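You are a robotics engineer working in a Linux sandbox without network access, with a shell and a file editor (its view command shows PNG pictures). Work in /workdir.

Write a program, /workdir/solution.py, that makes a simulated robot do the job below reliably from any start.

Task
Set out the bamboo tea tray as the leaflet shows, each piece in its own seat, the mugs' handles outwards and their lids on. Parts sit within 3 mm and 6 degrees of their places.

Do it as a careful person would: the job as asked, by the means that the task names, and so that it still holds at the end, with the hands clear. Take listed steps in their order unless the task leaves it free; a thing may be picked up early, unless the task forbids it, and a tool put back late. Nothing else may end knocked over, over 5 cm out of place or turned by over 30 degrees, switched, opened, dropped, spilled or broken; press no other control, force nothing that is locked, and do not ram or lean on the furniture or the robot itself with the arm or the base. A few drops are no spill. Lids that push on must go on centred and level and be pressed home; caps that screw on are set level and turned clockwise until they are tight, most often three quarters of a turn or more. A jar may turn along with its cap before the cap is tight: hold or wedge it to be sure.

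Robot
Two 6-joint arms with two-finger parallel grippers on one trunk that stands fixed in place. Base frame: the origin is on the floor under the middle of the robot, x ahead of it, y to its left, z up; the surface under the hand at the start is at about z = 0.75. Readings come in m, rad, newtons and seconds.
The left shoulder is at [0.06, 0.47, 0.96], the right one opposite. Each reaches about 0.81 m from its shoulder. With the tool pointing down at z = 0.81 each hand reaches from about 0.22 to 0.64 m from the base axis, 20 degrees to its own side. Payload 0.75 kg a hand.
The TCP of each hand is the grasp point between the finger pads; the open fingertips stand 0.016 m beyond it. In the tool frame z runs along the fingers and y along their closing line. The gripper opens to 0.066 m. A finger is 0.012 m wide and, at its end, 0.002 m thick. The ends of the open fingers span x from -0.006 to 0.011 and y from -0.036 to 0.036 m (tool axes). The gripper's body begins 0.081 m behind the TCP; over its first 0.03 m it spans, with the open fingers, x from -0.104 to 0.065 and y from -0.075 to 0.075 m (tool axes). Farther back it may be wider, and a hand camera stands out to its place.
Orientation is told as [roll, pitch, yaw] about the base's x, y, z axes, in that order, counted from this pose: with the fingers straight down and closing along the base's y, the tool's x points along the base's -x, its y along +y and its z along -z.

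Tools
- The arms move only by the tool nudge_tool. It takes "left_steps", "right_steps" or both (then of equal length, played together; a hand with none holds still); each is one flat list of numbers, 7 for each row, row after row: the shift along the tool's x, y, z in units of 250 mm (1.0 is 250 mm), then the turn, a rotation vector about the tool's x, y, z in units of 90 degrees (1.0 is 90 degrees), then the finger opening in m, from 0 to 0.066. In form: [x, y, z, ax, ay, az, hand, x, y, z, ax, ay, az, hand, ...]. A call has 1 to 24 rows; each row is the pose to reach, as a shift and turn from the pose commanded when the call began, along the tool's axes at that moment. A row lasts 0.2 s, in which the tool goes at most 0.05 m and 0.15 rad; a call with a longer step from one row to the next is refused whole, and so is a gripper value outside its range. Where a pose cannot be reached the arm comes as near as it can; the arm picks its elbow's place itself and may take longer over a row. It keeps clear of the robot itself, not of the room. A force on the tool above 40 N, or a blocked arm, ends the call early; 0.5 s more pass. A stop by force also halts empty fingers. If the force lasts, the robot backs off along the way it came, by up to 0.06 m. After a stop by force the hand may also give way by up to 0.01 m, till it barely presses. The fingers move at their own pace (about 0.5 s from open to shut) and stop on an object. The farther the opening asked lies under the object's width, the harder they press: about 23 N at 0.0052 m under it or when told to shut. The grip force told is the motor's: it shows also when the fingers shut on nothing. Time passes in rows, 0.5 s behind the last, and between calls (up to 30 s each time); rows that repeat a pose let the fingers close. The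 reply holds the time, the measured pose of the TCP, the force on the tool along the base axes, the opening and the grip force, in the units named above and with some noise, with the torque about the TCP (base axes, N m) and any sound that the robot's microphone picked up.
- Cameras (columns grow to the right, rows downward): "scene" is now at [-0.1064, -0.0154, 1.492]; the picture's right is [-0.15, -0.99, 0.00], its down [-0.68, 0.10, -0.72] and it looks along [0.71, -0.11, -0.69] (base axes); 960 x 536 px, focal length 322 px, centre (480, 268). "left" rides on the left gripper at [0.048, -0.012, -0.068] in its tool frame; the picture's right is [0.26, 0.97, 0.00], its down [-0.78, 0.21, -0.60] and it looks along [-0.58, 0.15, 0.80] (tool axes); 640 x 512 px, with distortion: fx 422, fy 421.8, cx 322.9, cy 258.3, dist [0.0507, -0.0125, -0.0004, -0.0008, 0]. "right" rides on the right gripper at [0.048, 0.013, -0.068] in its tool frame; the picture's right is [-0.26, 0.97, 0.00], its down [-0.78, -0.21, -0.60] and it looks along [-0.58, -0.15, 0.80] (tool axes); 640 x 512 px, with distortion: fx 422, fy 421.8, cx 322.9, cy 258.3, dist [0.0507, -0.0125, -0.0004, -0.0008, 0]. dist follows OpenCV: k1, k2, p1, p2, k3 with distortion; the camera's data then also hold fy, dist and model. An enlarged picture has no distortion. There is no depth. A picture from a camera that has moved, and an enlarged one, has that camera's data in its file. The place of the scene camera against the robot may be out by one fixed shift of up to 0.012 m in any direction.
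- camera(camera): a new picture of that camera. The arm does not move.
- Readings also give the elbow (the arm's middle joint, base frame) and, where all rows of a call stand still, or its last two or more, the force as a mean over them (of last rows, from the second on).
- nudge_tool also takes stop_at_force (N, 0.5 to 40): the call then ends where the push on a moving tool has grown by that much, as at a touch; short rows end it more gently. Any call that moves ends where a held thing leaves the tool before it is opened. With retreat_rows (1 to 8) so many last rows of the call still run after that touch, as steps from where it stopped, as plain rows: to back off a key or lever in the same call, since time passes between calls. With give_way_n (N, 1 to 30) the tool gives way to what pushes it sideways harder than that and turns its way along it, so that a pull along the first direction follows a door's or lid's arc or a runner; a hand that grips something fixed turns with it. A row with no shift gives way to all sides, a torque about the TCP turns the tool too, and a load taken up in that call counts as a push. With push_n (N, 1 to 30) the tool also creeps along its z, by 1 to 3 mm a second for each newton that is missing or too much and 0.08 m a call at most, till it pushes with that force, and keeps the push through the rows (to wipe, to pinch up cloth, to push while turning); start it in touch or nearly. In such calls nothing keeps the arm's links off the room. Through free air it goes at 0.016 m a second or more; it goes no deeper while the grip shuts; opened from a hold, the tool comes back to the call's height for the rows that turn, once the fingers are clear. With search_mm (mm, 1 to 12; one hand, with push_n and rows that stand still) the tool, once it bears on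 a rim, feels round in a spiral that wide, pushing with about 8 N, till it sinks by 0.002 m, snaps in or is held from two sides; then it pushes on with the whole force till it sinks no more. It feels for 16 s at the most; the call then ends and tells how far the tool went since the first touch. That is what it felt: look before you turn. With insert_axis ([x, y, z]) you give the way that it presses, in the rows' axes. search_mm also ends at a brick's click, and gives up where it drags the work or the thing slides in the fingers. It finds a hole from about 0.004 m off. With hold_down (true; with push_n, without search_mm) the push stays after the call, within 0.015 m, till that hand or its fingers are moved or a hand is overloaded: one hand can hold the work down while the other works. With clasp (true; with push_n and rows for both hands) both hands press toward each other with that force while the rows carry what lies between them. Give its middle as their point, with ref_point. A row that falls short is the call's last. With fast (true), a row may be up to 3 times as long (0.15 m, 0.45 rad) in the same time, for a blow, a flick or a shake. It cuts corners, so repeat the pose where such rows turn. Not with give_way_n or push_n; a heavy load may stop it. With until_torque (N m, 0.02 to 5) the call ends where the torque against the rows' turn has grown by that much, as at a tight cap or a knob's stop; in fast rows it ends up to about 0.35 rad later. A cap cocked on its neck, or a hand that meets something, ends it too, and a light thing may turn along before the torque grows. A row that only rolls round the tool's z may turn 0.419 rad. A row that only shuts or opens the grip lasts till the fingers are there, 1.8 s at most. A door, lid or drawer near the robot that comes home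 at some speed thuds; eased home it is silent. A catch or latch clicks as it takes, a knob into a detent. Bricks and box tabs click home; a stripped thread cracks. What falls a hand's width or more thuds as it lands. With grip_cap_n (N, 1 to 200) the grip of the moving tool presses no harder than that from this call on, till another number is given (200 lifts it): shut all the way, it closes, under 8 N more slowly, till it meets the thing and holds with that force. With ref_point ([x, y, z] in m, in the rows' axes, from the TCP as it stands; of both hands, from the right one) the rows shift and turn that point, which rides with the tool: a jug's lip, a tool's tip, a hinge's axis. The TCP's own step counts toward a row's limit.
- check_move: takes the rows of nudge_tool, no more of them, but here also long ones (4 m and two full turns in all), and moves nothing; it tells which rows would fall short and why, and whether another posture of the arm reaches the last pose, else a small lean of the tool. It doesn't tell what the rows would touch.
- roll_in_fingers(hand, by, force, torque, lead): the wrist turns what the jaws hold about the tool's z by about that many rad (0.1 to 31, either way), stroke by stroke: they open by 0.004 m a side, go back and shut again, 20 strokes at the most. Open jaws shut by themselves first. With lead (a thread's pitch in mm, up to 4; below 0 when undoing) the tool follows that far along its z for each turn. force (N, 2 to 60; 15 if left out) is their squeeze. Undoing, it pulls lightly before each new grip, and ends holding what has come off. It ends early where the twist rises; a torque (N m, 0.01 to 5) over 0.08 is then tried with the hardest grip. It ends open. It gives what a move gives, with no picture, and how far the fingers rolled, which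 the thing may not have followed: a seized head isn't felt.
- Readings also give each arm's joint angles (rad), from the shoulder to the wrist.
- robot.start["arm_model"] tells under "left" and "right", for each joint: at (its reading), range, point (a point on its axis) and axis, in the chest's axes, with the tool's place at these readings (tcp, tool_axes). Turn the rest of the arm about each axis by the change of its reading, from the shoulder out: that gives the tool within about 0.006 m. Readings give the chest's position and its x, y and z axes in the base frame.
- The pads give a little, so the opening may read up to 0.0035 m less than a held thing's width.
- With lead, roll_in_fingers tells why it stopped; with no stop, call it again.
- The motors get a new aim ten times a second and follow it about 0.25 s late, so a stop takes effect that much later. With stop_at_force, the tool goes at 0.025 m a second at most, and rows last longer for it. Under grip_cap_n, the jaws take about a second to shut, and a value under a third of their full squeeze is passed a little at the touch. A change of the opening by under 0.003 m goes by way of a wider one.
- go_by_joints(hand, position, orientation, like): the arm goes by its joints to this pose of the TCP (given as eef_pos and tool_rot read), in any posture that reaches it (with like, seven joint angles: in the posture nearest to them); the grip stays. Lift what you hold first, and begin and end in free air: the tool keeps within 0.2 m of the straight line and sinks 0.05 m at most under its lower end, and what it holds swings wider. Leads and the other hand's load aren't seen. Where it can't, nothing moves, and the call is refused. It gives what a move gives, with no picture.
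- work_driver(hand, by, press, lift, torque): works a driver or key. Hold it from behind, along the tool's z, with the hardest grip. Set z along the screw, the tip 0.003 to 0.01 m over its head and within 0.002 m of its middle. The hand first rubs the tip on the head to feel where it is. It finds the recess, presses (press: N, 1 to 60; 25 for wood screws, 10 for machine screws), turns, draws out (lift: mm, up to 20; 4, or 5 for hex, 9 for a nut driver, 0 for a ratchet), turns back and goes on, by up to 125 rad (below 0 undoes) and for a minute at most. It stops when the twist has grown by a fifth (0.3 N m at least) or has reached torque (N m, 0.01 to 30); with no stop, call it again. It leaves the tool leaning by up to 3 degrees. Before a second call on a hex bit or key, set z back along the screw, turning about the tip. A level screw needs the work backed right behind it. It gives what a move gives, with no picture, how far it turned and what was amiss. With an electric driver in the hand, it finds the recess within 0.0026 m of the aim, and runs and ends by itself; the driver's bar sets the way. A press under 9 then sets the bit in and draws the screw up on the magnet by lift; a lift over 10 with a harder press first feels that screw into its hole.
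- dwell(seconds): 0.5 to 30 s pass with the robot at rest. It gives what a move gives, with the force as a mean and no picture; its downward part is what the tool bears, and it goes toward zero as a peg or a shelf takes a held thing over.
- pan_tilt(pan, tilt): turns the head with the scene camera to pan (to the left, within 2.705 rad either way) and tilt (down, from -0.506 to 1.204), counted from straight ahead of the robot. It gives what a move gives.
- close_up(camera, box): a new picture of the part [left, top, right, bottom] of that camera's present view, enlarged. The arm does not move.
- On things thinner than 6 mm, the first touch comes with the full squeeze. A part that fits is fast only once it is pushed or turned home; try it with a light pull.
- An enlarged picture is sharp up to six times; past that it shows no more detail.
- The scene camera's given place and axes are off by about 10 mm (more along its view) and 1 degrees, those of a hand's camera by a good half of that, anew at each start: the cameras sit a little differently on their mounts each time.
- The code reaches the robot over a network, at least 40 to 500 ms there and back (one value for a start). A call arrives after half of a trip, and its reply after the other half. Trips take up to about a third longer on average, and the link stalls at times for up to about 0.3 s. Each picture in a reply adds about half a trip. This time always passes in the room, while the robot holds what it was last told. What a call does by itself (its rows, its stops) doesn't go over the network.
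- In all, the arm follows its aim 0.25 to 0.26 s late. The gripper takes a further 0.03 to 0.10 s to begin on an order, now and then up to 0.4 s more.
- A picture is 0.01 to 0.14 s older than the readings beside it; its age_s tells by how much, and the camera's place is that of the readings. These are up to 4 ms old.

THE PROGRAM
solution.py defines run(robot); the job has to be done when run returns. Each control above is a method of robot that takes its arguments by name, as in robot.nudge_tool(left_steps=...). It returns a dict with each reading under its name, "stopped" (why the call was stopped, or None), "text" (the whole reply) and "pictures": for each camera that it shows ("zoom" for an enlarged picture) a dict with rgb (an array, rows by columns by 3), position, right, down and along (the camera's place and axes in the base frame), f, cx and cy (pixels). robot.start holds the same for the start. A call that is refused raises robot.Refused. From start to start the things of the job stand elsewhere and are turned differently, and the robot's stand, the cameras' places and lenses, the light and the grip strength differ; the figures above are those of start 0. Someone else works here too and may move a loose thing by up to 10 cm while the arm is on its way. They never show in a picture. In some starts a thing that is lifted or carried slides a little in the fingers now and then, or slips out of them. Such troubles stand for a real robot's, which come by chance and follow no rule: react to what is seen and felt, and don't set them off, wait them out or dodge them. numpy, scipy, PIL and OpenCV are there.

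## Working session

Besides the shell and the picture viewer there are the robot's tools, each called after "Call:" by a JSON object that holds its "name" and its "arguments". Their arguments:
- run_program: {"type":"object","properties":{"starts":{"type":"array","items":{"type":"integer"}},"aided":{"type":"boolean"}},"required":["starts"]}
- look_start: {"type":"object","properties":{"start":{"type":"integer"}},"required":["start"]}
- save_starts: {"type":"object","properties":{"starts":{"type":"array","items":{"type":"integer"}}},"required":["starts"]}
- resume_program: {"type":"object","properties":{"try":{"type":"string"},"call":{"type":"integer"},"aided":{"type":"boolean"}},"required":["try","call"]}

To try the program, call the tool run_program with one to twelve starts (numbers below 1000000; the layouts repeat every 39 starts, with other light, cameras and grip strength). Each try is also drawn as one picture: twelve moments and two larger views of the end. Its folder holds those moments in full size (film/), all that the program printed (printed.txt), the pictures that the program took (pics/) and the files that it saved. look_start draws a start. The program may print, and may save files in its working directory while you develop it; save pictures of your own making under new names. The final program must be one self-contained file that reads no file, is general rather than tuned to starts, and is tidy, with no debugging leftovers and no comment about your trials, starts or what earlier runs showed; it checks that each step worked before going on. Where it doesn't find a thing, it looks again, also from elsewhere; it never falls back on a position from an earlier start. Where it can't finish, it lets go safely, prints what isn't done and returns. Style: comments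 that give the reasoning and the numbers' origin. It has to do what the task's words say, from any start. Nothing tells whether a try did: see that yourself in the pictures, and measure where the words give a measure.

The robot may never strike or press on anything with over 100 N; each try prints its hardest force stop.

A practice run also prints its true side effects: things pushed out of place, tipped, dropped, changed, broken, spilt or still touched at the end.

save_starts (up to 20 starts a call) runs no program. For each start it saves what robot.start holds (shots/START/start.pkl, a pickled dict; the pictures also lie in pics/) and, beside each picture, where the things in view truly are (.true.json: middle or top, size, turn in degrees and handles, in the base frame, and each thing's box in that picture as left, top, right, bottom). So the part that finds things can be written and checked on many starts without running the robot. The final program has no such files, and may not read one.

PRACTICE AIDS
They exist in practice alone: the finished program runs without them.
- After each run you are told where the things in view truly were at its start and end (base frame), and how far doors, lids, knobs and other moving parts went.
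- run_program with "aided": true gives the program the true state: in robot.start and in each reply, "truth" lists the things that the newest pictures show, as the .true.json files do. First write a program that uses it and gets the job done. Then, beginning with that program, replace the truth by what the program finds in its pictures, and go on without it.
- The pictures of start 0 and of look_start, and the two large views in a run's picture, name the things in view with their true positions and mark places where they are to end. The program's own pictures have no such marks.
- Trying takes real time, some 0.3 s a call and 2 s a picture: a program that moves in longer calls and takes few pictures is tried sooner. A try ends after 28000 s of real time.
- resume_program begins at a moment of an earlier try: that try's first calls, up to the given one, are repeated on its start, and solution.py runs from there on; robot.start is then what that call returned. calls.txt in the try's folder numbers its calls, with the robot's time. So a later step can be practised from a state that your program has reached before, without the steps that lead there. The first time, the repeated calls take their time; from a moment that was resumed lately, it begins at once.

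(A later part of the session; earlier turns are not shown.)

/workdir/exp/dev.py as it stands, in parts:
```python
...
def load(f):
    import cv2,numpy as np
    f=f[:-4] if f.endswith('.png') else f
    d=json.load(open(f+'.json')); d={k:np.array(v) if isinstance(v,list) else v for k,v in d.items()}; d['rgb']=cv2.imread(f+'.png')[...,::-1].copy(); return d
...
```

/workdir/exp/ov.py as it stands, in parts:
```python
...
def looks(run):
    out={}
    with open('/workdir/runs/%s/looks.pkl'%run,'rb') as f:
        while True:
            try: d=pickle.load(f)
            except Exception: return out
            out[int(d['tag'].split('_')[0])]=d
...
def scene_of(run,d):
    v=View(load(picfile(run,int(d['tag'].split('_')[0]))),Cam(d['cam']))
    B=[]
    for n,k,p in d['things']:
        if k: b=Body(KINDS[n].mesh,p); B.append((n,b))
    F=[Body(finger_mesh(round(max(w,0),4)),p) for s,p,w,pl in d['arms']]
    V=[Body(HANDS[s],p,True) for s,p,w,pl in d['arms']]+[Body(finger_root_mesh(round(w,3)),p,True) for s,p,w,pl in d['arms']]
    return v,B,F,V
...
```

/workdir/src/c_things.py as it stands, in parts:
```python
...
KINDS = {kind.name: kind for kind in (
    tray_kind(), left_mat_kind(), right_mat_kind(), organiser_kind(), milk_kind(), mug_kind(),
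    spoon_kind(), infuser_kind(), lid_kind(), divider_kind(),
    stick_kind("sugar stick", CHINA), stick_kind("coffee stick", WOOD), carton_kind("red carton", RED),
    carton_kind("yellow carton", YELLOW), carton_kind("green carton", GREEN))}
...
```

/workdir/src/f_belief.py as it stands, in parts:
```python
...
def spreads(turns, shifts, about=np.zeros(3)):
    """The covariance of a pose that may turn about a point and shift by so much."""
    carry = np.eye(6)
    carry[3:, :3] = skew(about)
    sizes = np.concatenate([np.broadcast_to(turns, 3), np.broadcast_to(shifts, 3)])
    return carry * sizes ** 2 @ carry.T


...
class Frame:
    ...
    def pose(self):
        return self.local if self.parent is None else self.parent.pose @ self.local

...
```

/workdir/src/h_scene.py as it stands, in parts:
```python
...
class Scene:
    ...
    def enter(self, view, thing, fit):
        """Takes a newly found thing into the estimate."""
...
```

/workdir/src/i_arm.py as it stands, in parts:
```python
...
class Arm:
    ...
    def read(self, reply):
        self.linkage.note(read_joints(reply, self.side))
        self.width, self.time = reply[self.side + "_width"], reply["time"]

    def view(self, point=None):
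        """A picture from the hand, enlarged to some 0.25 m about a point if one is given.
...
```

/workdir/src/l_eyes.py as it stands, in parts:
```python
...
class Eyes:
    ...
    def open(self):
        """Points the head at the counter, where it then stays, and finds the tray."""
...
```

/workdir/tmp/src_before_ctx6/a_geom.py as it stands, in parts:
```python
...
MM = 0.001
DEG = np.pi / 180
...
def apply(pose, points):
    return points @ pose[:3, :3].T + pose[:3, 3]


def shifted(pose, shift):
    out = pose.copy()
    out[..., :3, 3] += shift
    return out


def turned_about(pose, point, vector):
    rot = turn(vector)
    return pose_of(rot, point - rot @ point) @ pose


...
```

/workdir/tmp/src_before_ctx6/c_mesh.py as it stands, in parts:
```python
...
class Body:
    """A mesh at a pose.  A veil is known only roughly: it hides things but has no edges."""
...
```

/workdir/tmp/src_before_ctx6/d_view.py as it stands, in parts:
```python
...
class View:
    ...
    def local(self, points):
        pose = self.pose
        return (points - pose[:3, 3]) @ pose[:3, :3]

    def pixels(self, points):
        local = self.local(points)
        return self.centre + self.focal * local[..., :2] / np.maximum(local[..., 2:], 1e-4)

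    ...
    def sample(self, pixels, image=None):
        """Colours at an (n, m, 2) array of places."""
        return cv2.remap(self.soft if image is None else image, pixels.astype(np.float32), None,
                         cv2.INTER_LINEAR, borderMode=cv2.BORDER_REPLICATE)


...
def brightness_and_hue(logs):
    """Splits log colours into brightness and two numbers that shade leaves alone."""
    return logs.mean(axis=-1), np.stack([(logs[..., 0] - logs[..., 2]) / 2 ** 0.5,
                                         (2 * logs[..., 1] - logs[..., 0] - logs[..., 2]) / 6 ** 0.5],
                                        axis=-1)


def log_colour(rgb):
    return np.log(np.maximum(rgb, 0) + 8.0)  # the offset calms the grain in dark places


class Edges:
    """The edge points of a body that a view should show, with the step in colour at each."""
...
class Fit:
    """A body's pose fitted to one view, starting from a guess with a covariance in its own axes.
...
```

View /workdir/tmp/a.png

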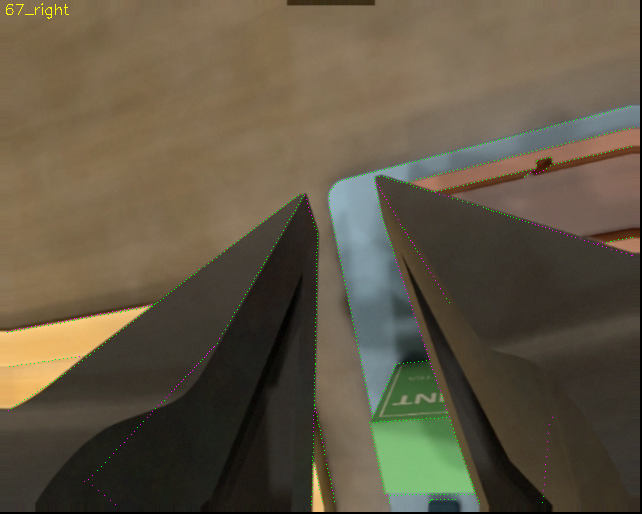

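```bash
cd /workdir
cat > exp/t_sup.py <<'E'
# t_sup.py : strict and lenient support at true and at displaced poses
exec(open('/workdir/exp/ov.py').read().split("if __name__")[0])
cv2.setNumThreads(1)
rng=np.random.default_rng(0); rows=[]
def lenient(view,pose,mesh,others):
    e=Edges(view,Body(mesh,pose),others)
    if len(e)<14: return 0
    n=e.normals; t=n[:,::-1]*[1,-1]
    marks=np.linspace(-1,1,5)[None,:,None]*e.tolerance[:,None,None]*n[:,None]+e.pixels[:,None]
    def step(way,d=1.5):
        l,h=brightness_and_hue(log_colour(view.sample(marks+d*way[:,None]))-log_colour(view.sample(marks-d*way[:,None])))
        return l**2+2.5*np.sum(h**2,axis=-1)
    a,b=step(n),step(t); wide=step(n,4.5)
    s=a/(a+0.06**2)*np.clip((a/(a+b+1e-9)-0.6)/0.25,0,1)*np.clip(np.sqrt(a/(wide+1e-9))/0.25-1.6,0,1)
    return s.max(axis=1).mean()
for run,hi in zip(sys.argv[1::2],sys.argv[2::2]):
    L=looks(run)
    for n in sorted(L)[10::9]:
        if n>int(hi): break
        d=L[n]; v,B,F,V=scene_of(run,d)
        for name,b in B:
            k=KINDS[name]
            if k.is_board: continue
            others=[x for _,x in B if x is not b]+F+V
            pr=spreads(0.5*DEG,0.5*MM,k.mesh.middle); f=Fit(v,k.mesh,b.pose,pr,others)
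            if f.count<14 or v.focal*k.mesh.radius/v.local(apply(b.pose,k.mesh.middle))[2]<7: continue
            a=rng.uniform(0,7); P=shifted(turned_about(b.pose,b.pose[:3,3],rng.normal(0,.3)*Z),rng.uniform(12,35)*MM*np.array([np.cos(a),np.sin(a),0]))
            g=Fit(v,k.mesh,P,spreads(3*DEG,3*MM,k.mesh.middle),others)
            if np.linalg.norm(g.pose[:3,3]-b.pose[:3,3])<6*MM or g.count<14: g=None
            rows.append((run,n,d['tag'].split('_')[1],name,f.count,f.count/f.total,f.support,lenient(v,f.pose,k.mesh,others),*((g.count,g.count/g.total,g.support,lenient(v,g.pose,k.mesh,others)) if g else (0,0,0,0))))
pickle.dump(rows,open('/workdir/tmp/sup_%s.pkl'%sys.argv[1],'wb'))
E
(python3 exp/t_sup.py 015_start0 1500 015_start9 1049 015_start18 600 & python3 exp/t_sup.py 015_start5 900 015_start11 1150 015_start14 1050; wait) && python3 - <<'E'
import pickle,numpy as np
R=pickle.load(open('/workdir/tmp/sup_015_start0.pkl','rb'))+pickle.load(open('/workdir/tmp/sup_015_start5.pkl','rb'))
A=np.array([r[4:] for r in R]); names=np.array([r[3] for r in R]); print(len(R))
np.set_printoptions(precision=2,suppress=True)
T=A[A[:,1]>0.3]; Fa=A[A[:,5]>0.3]
for lab,f in (('strict',lambda s,l:s),('lenient',lambda s,l:l),('mean',lambda s,l:(s+l)/2),('max.8',lambda s,l:np.maximum(s,0.8*l))):
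    t=f(T[:,2],T[:,3]); g=f(Fa[:,6],Fa[:,7]); print(lab,'true pct',np.percentile(t,[.2,1,3,10,50]),'false pct',np.percentile(g,[50,80,90,97,99]))
for n in sorted(set(names)):
    a=A[(names==n)&(A[:,1]>0.3)]; b=A[(names==n)&(A[:,5]>0.3)]; print(n,len(a),np.percentile(a[:,2],[1,10,50]),np.percentile(a[:,3],[1,10,50]),'false',np.percentile(b[:,6],[50,95]),np.percentile(b[:,7],[50,95]))
E
```

```text
1946
strict true pct [0.08 0.3  0.45 0.62 0.83] false pct [0.2  0.5  0.77 0.94 0.97]
lenient true pct [0.14 0.46 0.65 0.77 0.91] false pct [0.29 0.62 0.86 0.95 0.97]
mean true pct [0.09 0.39 0.62 0.71 0.86] false pct [0.25 0.55 0.81 0.94 0.96]
max.8 true pct [0.11 0.37 0.58 0.68 0.83] false pct [0.25 0.53 0.78 0.94 0.97]
coffee stick 196 [0.34 0.58 0.74] [0.5  0.76 0.89] false [0.25 0.88] [0.37 0.91]
divider 136 [0.12 0.51 0.78] [0.37 0.76 0.89] false [0.24 0.72] [0.29 0.87]
green carton 75 [0.19 0.65 0.83] [0.37 0.77 0.94] false [0.28 0.88] [0.39 0.95]
infuser 87 [0.37 0.55 0.79] [0.61 0.75 0.86] false [0.14 0.63] [0.2  0.74]
lid 76 [0.63 0.66 0.78] [0.73 0.85 0.92] false [0.15 0.9 ] [0.22 0.95]
milk 158 [0.17 0.66 0.89] [0.23 0.73 0.91] false [0.12 0.97] [0.21 0.95]
mug 129 [0.42 0.69 0.86] [0.48 0.77 0.91] false [0.15 0.78] [0.19 0.8 ]
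organiser 129 [0.34 0.51 0.78] [0.69 0.86 0.93] false [0.15 0.44] [0.26 0.66]
red carton 87 [0.37 0.64 0.83] [0.56 0.86 0.93] false [0.26 0.89] [0.36 0.92]
spoon 138 [0.59 0.67 0.86] [0.66 0.72 0.94] false [0.25 0.95] [0.37 0.98]
sugar stick 191 [0.26 0.73 0.86] [0.45 0.78 0.91] false [0.26 0.92] [0.34 0.95]
yellow carton 44 [0.54 0.71 0.88] [0.71 0.8  0.91] false [0.2  0.72] [0.3  0.69]
```

```bash
cd /workdir && wc -l src/*.py && cat src/f_belief.py
```

```text
   112 src/a_geom.py
   161 src/c_mesh.py
   261 src/c_things.py
   359 src/d_view.py
    81 src/e_kin.py
   209 src/f_belief.py
   212 src/g_search.py
   291 src/h_scene.py
   229 src/i_arm.py
   199 src/j_grips.py
   280 src/k_route.py
    81 src/l_eyes.py
   152 src/m_moves.py
   220 src/n_carry.py
   243 src/o_job.py
  3090 total


# --------------------------------------------------------------------------
# The estimate.  The hands lie degrees and millimetres from where they are read
# and the seats leave less than a millimetre, so one Kalman filter holds all
# that is uncertain: the arms' errors, the cameras' mounts and every pose.
# Each picture measures the things in it relative to its camera.
# --------------------------------------------------------------------------

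def spreads(turns, shifts, about=np.zeros(3)):
    """The covariance of a pose that may turn about a point and shift by so much."""
    carry = np.eye(6)
    carry[3:, :3] = skew(about)
    sizes = np.concatenate([np.broadcast_to(turns, 3), np.broadcast_to(shifts, 3)])
    return carry * sizes ** 2 @ carry.T


class Belief:
    SIZE = 210  # 2 arms of 24 numbers; 3 cameras, 3 boards and 20 pieces of 6

    def __init__(self):
        self.cov = np.zeros((self.SIZE, self.SIZE))
        self.nodes, self.used = [], 0

    def claim(self, node, count):
        self.nodes.append(node)
        self.used += count
        return slice(self.used - count, self.used)

    def reset(self, columns, cov):
        self.cov[columns] = self.cov[:, columns] = 0
        self.cov[columns, columns] = cov

    @staticmethod
    def link(camera, frame):
        """How a frame moves against a camera, along its own axes, as the estimate changes."""
        return np.linalg.solve(twist_map(frame.pose), frame.sway() - camera.sway())

    def doubt(self, camera, frame):
        link = self.link(camera, frame)
        return link @ self.cov @ link.T

    def absorb(self, camera, frame, fit, floor):
        """Takes in a fit; floor is the error that no number of edge points averages out."""
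        seen = inv(camera.pose) @ fit.pose
        temper = np.linalg.inv(np.eye(6) + fit.info @ floor)
        info, pull = temper @ fit.info, temper @ fit.pull
        total = np.zeros(self.SIZE)
        for attempt in range(4):
            link = self.link(camera, frame)
            miss = six_of(inv(frame.pose) @ camera.pose @ seen) + link @ total
            carried = self.cov @ link.T
            gain = carried @ np.linalg.inv(np.eye(6) + info @ link @ carried)
            step = gain @ (info @ miss + pull) - total
            total += step
            settled = attempt == 3 or np.abs(step).max() < 0.002
            if settled:
                self.cov -= gain @ info @ carried.T
                self.cov = (self.cov + self.cov.T) / 2
            for node in self.nodes:
                node.correct(step[node.columns])
            if settled:
                return


class Frame:
    """An uncertain pose that may ride on another."""

    def __init__(self, belief):
        self.belief, self.columns = belief, belief.claim(self, 6)
        self.parent, self.local = None, np.eye(4)

    @property
    def pose(self):
        return self.local if self.parent is None else self.parent.pose @ self.local

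    def put(self, pose, cov, parent=None):
        self.parent = parent
        self.local = pose.copy() if parent is None else inv(parent.pose) @ pose
        self.belief.reset(self.columns, cov)

    def loosen(self, cov):
        self.belief.cov[self.columns, self.columns] += cov

    def sway(self):
        """The twist of the frame for a change of each number of the estimate."""
        sway = np.zeros((6, Belief.SIZE)) if self.parent is None else self.parent.sway()
        sway[:, self.columns] += twist_map(self.pose)
        return sway

    def correct(self, step):
        """Moves the frame.  Its doubt stays put in space, lest a common shift seem measured."""
        if step.any():
            self.local = self.local @ small_pose(step)
            back, cov = twist_map(inv(small_pose(step))), self.belief.cov
            cov[self.columns] = back @ cov[self.columns]
            cov[:, self.columns] = cov[:, self.columns] @ back.T

    def rides_on(self, other):
        return self.parent is other or isinstance(self.parent, Frame) and self.parent.rides_on(other)


class Thing(Frame):
    """A board or a piece.  It is `known` while pictures confirm its estimated pose."""

    veil = False

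    def __init__(self, belief, kind):
        super().__init__(belief)
        self.kind, self.mesh, self.name = kind, kind.mesh, kind.name
        self.known = False
        self.misses = 0  # pictures in a row that should have shown it and did not
        self.lodged = False  # down in its seat, which leaves it little play
        self.print_seen = False
        self.tried_grips = []  # since it was last set down as planned

    @property
    def middle(self):
        return apply(self.pose, self.mesh.middle)

    def slack(self, turns, shifts):
        return spreads(turns, shifts, self.mesh.middle)

    def nudge(self, mm):
        """The covariance of a push by about so many mm.

        Held, a thing slides along the pads and swivels about their closing line.  Level or
        seated, it mostly slides over its ground; propped up, it may move in any way.
        """
        size = mm * MM
        angle = size / max(self.mesh.radius, 30 * MM)
        if isinstance(self.parent, Linkage):
            frame, turns, shifts = self.parent.pose @ pose_of(pos=PAD), (0.35, 1, 0.35), (0.7, 0.15, 0.7)
        else:
            level = max(rest @ self.pose[2, :3] for rest in self.kind.rests) > np.cos(6 * DEG)
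            rise = 0.02 if self.kind.is_board else 0.2 if level or self.lodged else 1
            frame, turns, shifts = pose_of(pos=self.middle), (rise, rise, 1), (1, 1, rise)
        link = twist_map(inv(self.pose) @ frame)
        return link @ spreads(angle * np.array(turns), size * np.array(shifts)) @ link.T

    def put(self, pose, cov, parent=None):
        super().put(pose, cov, parent)
        self.known, self.misses, self.lodged = True, 0, False

    def forget(self):
        self.put(self.pose, self.nudge(3.0))
        self.known = self.print_seen = False


class Linkage:
    """Where a hand truly is, given its joints' readings.

    Each joint has an offset and gives under the torque on it, the shoulder is mounted a
    little off, and a rest ("play") changes as the arm moves.  The spreads are those that
    came out of fitting this model to pictures of the tray from many postures.
    """

    OFFSET = np.array([1.2, 0.6, 0.6, 3.0, 1.8, 2.2]) * DEG
    GIVE = np.full(6, 0.005)  # rad per N m
    PLAY = np.array([0.9, 1.0, 1.2, 2.0, 2.0, 2.0]) * 1e-3
    MOUNT = np.repeat([0.003, 1.5 * MM], 3)

    def __init__(self, belief, side, joints):
        self.belief, self.side, self.columns = belief, side, belief.claim(self, 24)
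        belief.reset(self.columns,
                     np.diag(np.concatenate([self.OFFSET, self.GIVE, self.PLAY, self.MOUNT]) ** 2))
        self.errors = np.zeros((4, 6))
        self.joints, self.load = joints, 0.0
        self.correct(np.zeros(24))

    def at(self, joints):
        """The true pose at these readings, with the joints' axes, places and torques."""
        offset, give, play, mount = self.errors
        torques = weight_torques(*chain(self.side, joints), self.load)
        pose, axes, places = chain(self.side, joints + offset + give * torques + play)
        foot = pose_of(pos=SHOULDER[self.side])
        return foot @ small_pose(mount) @ inv(foot) @ pose, axes, places, torques

    def readings_for(self, pose):
        """The readings at which the hand truly has a pose, and the reach to spare."""
        offset, give, play, mount = self.errors
        foot = pose_of(pos=SHOULDER[self.side])
        angles, spare = joints_for(self.side, foot @ inv(small_pose(mount)) @ inv(foot) @ pose)
        joints = angles - offset - play
        return joints - give * weight_torques(*chain(self.side, joints), self.load), spare

    def correct(self, step):
        self.errors += step.reshape(4, 6)
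        self.pose, self.axes, self.places, self.torques = self.at(self.joints)

    def sway(self):
        sway = np.zeros((6, Belief.SIZE))
        twists = joint_twists(self.axes, self.places)
        sway[:, self.columns] = np.hstack([twists, twists * self.torques, twists,
                                           twist_map(pose_of(pos=SHOULDER[self.side]))])
        return sway

    def note(self, joints):
        """Takes a new reading; the play is forgotten the more, the farther the arm went."""
        travel = np.abs(joints - self.joints).max()
        kept = np.exp(-travel / 0.25 - min(travel / 0.1, 0.05))
        play = slice(self.columns.start + 12, self.columns.start + 18)
        cov = self.belief.cov
        cov[play] *= kept
        cov[:, play] *= kept
        cov[play, play] += np.diag((1 - kept ** 2) * self.PLAY ** 2)
        self.errors[2] *= kept
        self.joints = joints
        self.correct(np.zeros(24))
```

```bash
cd /workdir && cat src/h_scene.py
```

```text
# --------------------------------------------------------------------------
# The scene: all things, kept up to date from the pictures.
# --------------------------------------------------------------------------

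PIECES = (["red carton", "yellow carton", "green carton", "mug", "mug", "organiser"]
          + ["infuser"] * 2 + ["lid"] * 2 + ["spoon"] * 2 + ["milk"] * 2
          + ["sugar stick"] * 2 + ["coffee stick"] * 2 + ["divider"] * 2)  # the plainest to see first
# The counter's working area, in m about where the tray first lies.
COUNTER_LOW, COUNTER_HIGH = np.array([-0.24, -0.66]), np.array([0.27, 0.64])
BASE_PLATE = (0.2, 0.84)  # the front and the top of the plate that carries the arms
CONFIRMED = 0.5  # support of a true fit is 0.6 to 1; that of a chance fit stays under 0.45


def fingers_alone(views):
    """A view that shows black what is dark in all of several views, and the rest like the counter."""
    light = np.max([view.soft.sum(axis=2) for view in views], axis=0)
    bright = cv2.threshold(np.uint8(np.clip(35 * np.log(light + 1), 0, 255)), 0, 1, cv2.THRESH_OTSU)[1]
    labels = cv2.connectedComponents(bright)[1]
    ground = np.uint8(labels == np.bincount(labels[bright > 0]).argmax())
    # Along the outline the grey levels are kept, which place it to a part of a pixel.
    darkest, lightest = cv2.erode(light, np.ones((7, 7))), widened(light, 3)
    rim = widened(ground, 2) > cv2.erode(ground, np.ones((5, 5)))
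    share = np.where(rim, (light - darkest) / (lightest - darkest + 1), ground)
    view = copy.copy(views[-1])
    view.soft = np.float32(BLACK + share[..., None] * np.subtract(COUNTER, BLACK))
    return view


def print_contrasts(view, piece, bodies):
    """How ragged a picture is across a piece's print, and where that would be were it upended."""
    lines = np.array([piece.kind.inked, piece.kind.inked * [1, 1, -1] + 2 * piece.mesh.middle])
    points = apply(piece.pose, lines)
    pixels, depths = view.pixels(points), view.local(points)[..., 2]
    flat = pixels.reshape(-1, 2)
    shown = Sight(view, bodies, flat).cast(flat)[0].reshape(depths.shape) > depths - 1 * MM
    facing = unit(lines[0].mean(axis=1) * [1, 1, 0]) @ unit(apply(inv(piece.pose), view.pose[:3, 3]))
    sharp = np.linalg.norm(np.diff(pixels, axis=2), axis=-1).min(axis=(0, 2)) > 1.5
    usable = (shown & view.inside(pixels)).all(axis=(0, 2)) & (facing > 0.5) & sharp
    if usable.sum() < 3:
        return 0.0, 0.0
    steps = [np.abs(np.diff(log_colour(view.sample(half[usable])).mean(axis=2))) for half in pixels]
    return tuple(np.median(half, axis=1).mean() for half in steps)  # a shadow's edge is a single step


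class Scene:
    def __init__(self):
        self.belief = Belief()
        self.camera = Frame(self.belief)
        self.boards = [Thing(self.belief, KINDS[name]) for name in ("tray", "left mat", "right mat")]
        self.tray, self.right_mat = self.boards[0], self.boards[2]
        self.pieces = [Thing(self.belief, KINDS[name]) for name in PIECES]
        self.arms = []
        self.home = None  # where the tray was first seen
        self.clutter = self.suspected = self.open_ground = None  # by the terrain's cells; see chart

    def things(self):
        return [thing for thing in self.boards + self.pieces if thing.known]

    def bodies(self, but=None):
        return ([thing for thing in self.things() if thing is not but]
                + [body for arm in self.arms for body in arm.veils()])

    def on_counter(self, points):
        if self.home is None:
            return np.all(np.abs(points[..., :2] - [0.55, 0]) < [0.45, 0.8], axis=-1)
        local = points[..., :2] - self.home[:2]
        return np.all((local > COUNTER_LOW) & (local < COUNTER_HIGH), axis=-1)

    def ground(self, points):
        """The height of the counter or board under each point; pockets count as filled."""
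        height = np.full(len(points), TABLE_Z)
        for board in self.boards:
            if board.known:
                local = apply(inv(board.pose), points)
                for _, middle, half in board.kind.solids:
                    over = np.all(np.abs(local - middle)[:, :2] < half[:2], axis=1)
                    height[over] = np.maximum(height[over], TABLE_Z + middle[2] + half[2])
        return height

    def gap(self, kind, pose):
        """How far a thing could sink before it met the counter or a board."""
        points = apply(pose, kind.skin)
        return (points[:, 2] - (TABLE_Z if kind.is_board else self.ground(points))).min()

    def has_room(self, kind, pose):
        """Whether a thing could be there: on the counter, and not inside another of its class."""
        points = apply(pose, kind.skin)
        if kind.is_board:
            side = {"tray": 0, "left mat": 1, "right mat": -1}[kind.name]
            return side == 0 or side * (pose[1, 3] - self.home[1]) > 0.2
        gaps = [distances(other.kind.solids, apply(inv(other.pose), points))
                for other in self.pieces if other.known]
        return self.on_counter(pose[:3, 3]) and all(gap.min() > -6 * MM and np.mean(gap < 2 * MM) < 0.25
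                                                    for gap in gaps)

    def take(self, view, thing, fit):
        # Model and lens errors are about 0.15 mm.  The distance follows from the size in the
        # picture, which blur and model may put out by twice that.
        sight = apply(inv(fit.pose), view.pose[:3, 3]) - thing.mesh.middle
        floor = thing.slack(0.15 * MM / thing.mesh.radius, 0.15 * MM)
        floor[3:, 3:] += np.outer(sight, sight) * (0.3 * MM / thing.mesh.radius) ** 2
        self.belief.absorb(view.camera, thing, fit, floor)
        thing.misses = 0

    def follow(self, view, thing):
        """Checks a thing against a picture and refines the estimate; None if it is out of sight."""
        others = self.bodies(but=thing)
        doubt = self.belief.doubt(view.camera, thing)
        fit = Fit(view, thing.mesh, thing.pose, doubt + thing.nudge(0.4), others)
        if fit.count < Fit.FEWEST:
            return None
        push = thing.nudge(1.5 if thing.lodged and thing.name != "mug" else 4.0)
        if fit.support < 0.7:  # it may have been pushed, or have slid in the fingers
            second = Fit(view, thing.mesh, thing.pose, doubt + push, others)
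            if second.support > fit.support + 0.12 and second.score() > 1.2 * fit.score():
                fit = second
        thing.fit = fit
        if fit.support < CONFIRMED:
            thing.misses += fit.count > 0.3 * fit.total and fit.support < 0.4
            return False
        blur = doubt + thing.nudge(0.2)
        surprise = fit.offset @ fit.info @ np.linalg.solve(np.eye(6) + blur @ fit.info, fit.offset)
        if surprise > 20:
            thing.loosen(0.6 * push)
        self.take(view, thing, fit)
        if thing.kind.inked is not None and not thing.print_seen and not thing.lodged:
            self.read_print(view, thing, others)
        return True

    @staticmethod
    def read_print(view, piece, others):
        """Tells top from foot.  The print's contrast is 0.07 or more, a plain face's under 0.035."""
        contrasts = print_contrasts(view, piece, [piece] + others)
        piece.print_seen = max(contrasts) > 2.5 * min(contrasts) + 0.03
        if piece.print_seen and contrasts[1] > contrasts[0]:
            piece.put(piece.pose @ piece.kind.upended, piece.nudge(1.0), piece.parent)

    def refind(self, view, piece):
        """Tries other poses of a loose piece on a close picture; tells whether it is there at all."""
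        kind, piece.known = piece.kind, False
        search, prior = Search(view, self), spreads(2 * DEG, 1 * MM, piece.mesh.middle)
        own, *fits = [search.tried(kind, piece.pose @ twin, prior) for twin in [np.eye(4)] + kind.twins]
        for stage in range(3):
            if own.support < 0.6 and max(fit.merit for fit in [own] + fits) < kind.usual - 0.15:
                fits += self.candidates([search], kind, 1, stage)
        best = max(fits, key=Fit.evidence, default=own)
        if best.merit > 0.6 and best.support > own.support + 0.03:
            self.enter(view, piece, best)
        piece.known |= own.support > CONFIRMED
        return piece.known

    def refind_held(self, view, piece):
        """Tries a held piece swivelled and slid in the fingers; tells whether it was found."""
        tool, others = piece.parent.pose, self.bodies(but=piece)
        fits = [Fit(view, piece.mesh, shifted(turned_about(piece.pose, apply(tool, PAD), angle * tool[:3, 1]),
                                              -slide * Z), piece.nudge(4.0), others)
                for angle in np.arange(-60, 61, 12) * DEG for slide in (0, 8 * MM)]
        best = max(fits, key=Fit.score)
        if best.support > 0.6:
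            piece.put(best.pose, piece.nudge(3.0), piece.parent)
            self.follow(view, piece)
        return best.support > 0.6

    def follow_fingers(self, views, arm):
        """The empty fingers, alike in several of a hand's pictures, tell how its camera sits."""
        view, fingers = fingers_alone(views), arm.fingers()
        doubt = self.belief.doubt(view.camera, arm.linkage) + spreads(0.003, 2 * MM)
        # From a wrong distance only one finger would be matched, so several are tried.
        fit = max((Fit(view, fingers.mesh, shifted(fingers.pose, depth * MM * view.pose[:3, 2]), doubt, [])
                   for depth in (-10, 0, 10)), key=lambda fit: fit.support)
        if fit.support > 0.45:
            self.belief.absorb(view.camera, arm.linkage, fit, spreads(0.004, 0.3 * MM))
        return fit.support > 0.45

    def observe(self, view):
        """Follows all that a picture shows, from the largest down, which steadies the camera."""
        def size(thing):
            pixels = view.pixels(apply(thing.pose, thing.kind.skin))
            depth = view.local(thing.middle)[2]
            share = view.inside(pixels).mean()
            return share * thing.mesh.radius / max(depth, 0.05) if depth > 0 else 0.0

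        sizes = {thing: size(thing) for thing in self.things()}
        return {thing: self.follow(view, thing) for thing in sorted(sizes, key=lambda t: -sizes[t])
                if sizes[thing] * view.focal > 7}

    def enter(self, view, thing, fit):
        """Takes a newly found thing into the estimate."""
        flat = thing.kind.is_board
        if flat:
            yaw = np.arctan2(fit.pose[1, 0], fit.pose[0, 0])
            pose = pose_of(turn(yaw * Z), np.append(fit.pose[:2, 3], TABLE_Z))
            thing.put(pose, spreads([5e-4, 5e-4, 0.1], [0.03, 0.03, 0.1 * MM]))
        else:
            thing.put(fit.pose, thing.slack(10 * DEG, 4 * MM))
            thing.print_seen = False
        fit.pull = np.zeros(6)
        self.take(view, thing, fit)

    def holders(self, kind):
        """The places on the right mat that keep sticks and dividers upright."""
        places = RACK_HOLES if "stick" in kind.name else DIVIDER_SLOTS if kind.name == "divider" else []
        return [self.right_mat.pose @ pose_of(pos=np.array([x, y, MAT_TOP]) * MM)
                for x, y in places if self.right_mat.known]

    def is_held_fast(self, piece):
        return piece.parent is not None or any(np.linalg.norm(place[:3, 3] - piece.pose[:3, 3]) < 5 * MM
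                                               for place in self.holders(piece.kind))

    def chart(self, view):
        """Charts from a wide picture how high other things may stand, and where the counter is bare.

        Nothing can stand higher on a spot than the picture shows something foreign above it.
        Where a known thing hides the spot itself, such a height is only suspected.
        """
        known = widened(silhouette(view, self.bodies()), 3) > 0
        around = (widened(silhouette(view, [self.tray]), 45) > 0) & ~known
        light, hue = brightness_and_hue(log_colour(cv2.GaussianBlur(view.soft, (0, 0), 0.7)))
        light, hue = light - np.median(light[around]), hue - np.median(hue[around], axis=0)
        rough = np.hypot(*(cv2.Sobel(light, cv2.CV_32F, k, 1 - k) / 8 for k in (0, 1)))
        foreign = ((np.abs(light + 0.1) > 0.5) | (np.linalg.norm(hue, axis=2) > 0.13)
                   | (rough > 0.045)) & ~known
        foreign = cv2.morphologyEx(foreign.astype(np.uint8), cv2.MORPH_CLOSE, np.ones((7, 7)))
        # Bare counter runs on to the tray; a patch of its colour inside an outline does not.
        labels = cv2.connectedComponents(1 - foreign, connectivity=4)[1]
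        foreign = labels != np.bincount(labels[around & (foreign == 0)]).argmax()
        shown = np.where(known, 0, np.where(foreign, 1, -1)).astype(np.float32)
        step = 3
        grid = np.moveaxis(np.indices(np.array(Terrain.SHAPE) // step), 0, -1) * step + 1
        grid = Terrain.CORNER + Terrain.CELL * grid
        rises = np.arange(0, 0.3, 6 * MM)
        columns = np.array([cv2.remap(shown, view.pixels(np.dstack(
            [grid, np.full(grid.shape[:2], TABLE_Z + rise)])).astype(np.float32), None, cv2.INTER_NEAREST)
            for rise in rises])
        standing = np.array([np.cumsum(gaps, axis=0) < 2 for gaps in (columns <= 0, columns < 0)])
        heights = TABLE_Z + np.max(rises[:, None, None] * (standing & (columns > 0)), axis=1)
        heights[:, grid[..., 0] < self.home[0] + COUNTER_LOW[0] + 0.03] = TABLE_Z
        heights[:, grid[..., 0] < BASE_PLATE[0]] = BASE_PLATE[1]
        bare = cv2.erode(((columns[0] <= 0) & self.on_counter(grid)).astype(np.uint8), np.ones((5, 5)))
        self.clutter, self.suspected, self.open_ground = (
            np.kron(cells, np.ones((step, step), cells.dtype)) for cells in (*np.float32(heights), bare > 0))
        for thing, cells in itertools.product(self.things(), (self.clutter, self.suspected)):
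            # Where a known thing stands, nothing else does.
            corners = (apply(thing.pose, thing.mesh.points)[:, :2] - Terrain.CORNER) / Terrain.CELL
            outline = cv2.convexHull(np.round(corners[:, ::-1]).astype(np.int32))
            cv2.fillConvexPoly(cells, outline, TABLE_Z)
            cv2.polylines(cells, [outline], True, TABLE_Z, 13)

    def search(self, views, wanted):
        """Looks for things that are not known, taking plain cases first so that they hide less."""
        searches = [Search(view, self) for view in views]
        doubtful = {thing.kind: [] for thing in wanted}

        def accept(kind, fit, least):
            missing = [thing for thing in wanted if thing.kind is kind and not thing.known]
            if missing and fit.merit > least and self.has_room(kind, fit.pose):
                missing[0].fit = fit
                self.enter(fit.view, missing[0], fit)
                for search in searches:
                    search.cover(missing[:1])
            return all(thing.known for thing in missing)

        for stage in (0, 0, 1, 2):
            for kind in doubtful:
                count = sum(thing.kind is kind and not thing.known for thing in wanted)
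                for fit in self.candidates(searches, kind, count, stage):
                    doubtful[kind].append(fit)
                    if accept(kind, fit, kind.usual - 0.1):
                        break
            for kind, fits in doubtful.items() if stage else ():
                for fit in sorted(fits, key=Fit.evidence, reverse=True):
                    accept(kind, fit, kind.usual - 0.2 if stage == 1 else 0.52)

    def candidates(self, searches, kind, count, stage):
        """Fits of a kind of thing, from the most promising spots on."""
        if not count:
            return
        for pose in self.holders(kind) if stage == 0 else ():
            yield max((search.tried(kind, pose, spreads(2 * DEG, 1 * MM)) for search in searches),
                      key=lambda fit: fit.merit)
        spots = [(promise, pixel, search) for search in searches
                 for promise, pixel in search.spots(kind, count + 3)]
        tried = []
        for _, pixel, search in sorted(spots, key=lambda spot: -spot[0]):
            place = search.view.on_level(pixel, TABLE_Z + kind.mesh.middle[2])
            if (len(tried) < count + 3 and search.free[int(pixel[1]), int(pixel[0])]
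                    and all(np.linalg.norm(place - other) > kind.girth / 3 for other in tried)):
                tried.append(place)
                yield from filter(None, [search.best(kind, pixel, stage)])
```

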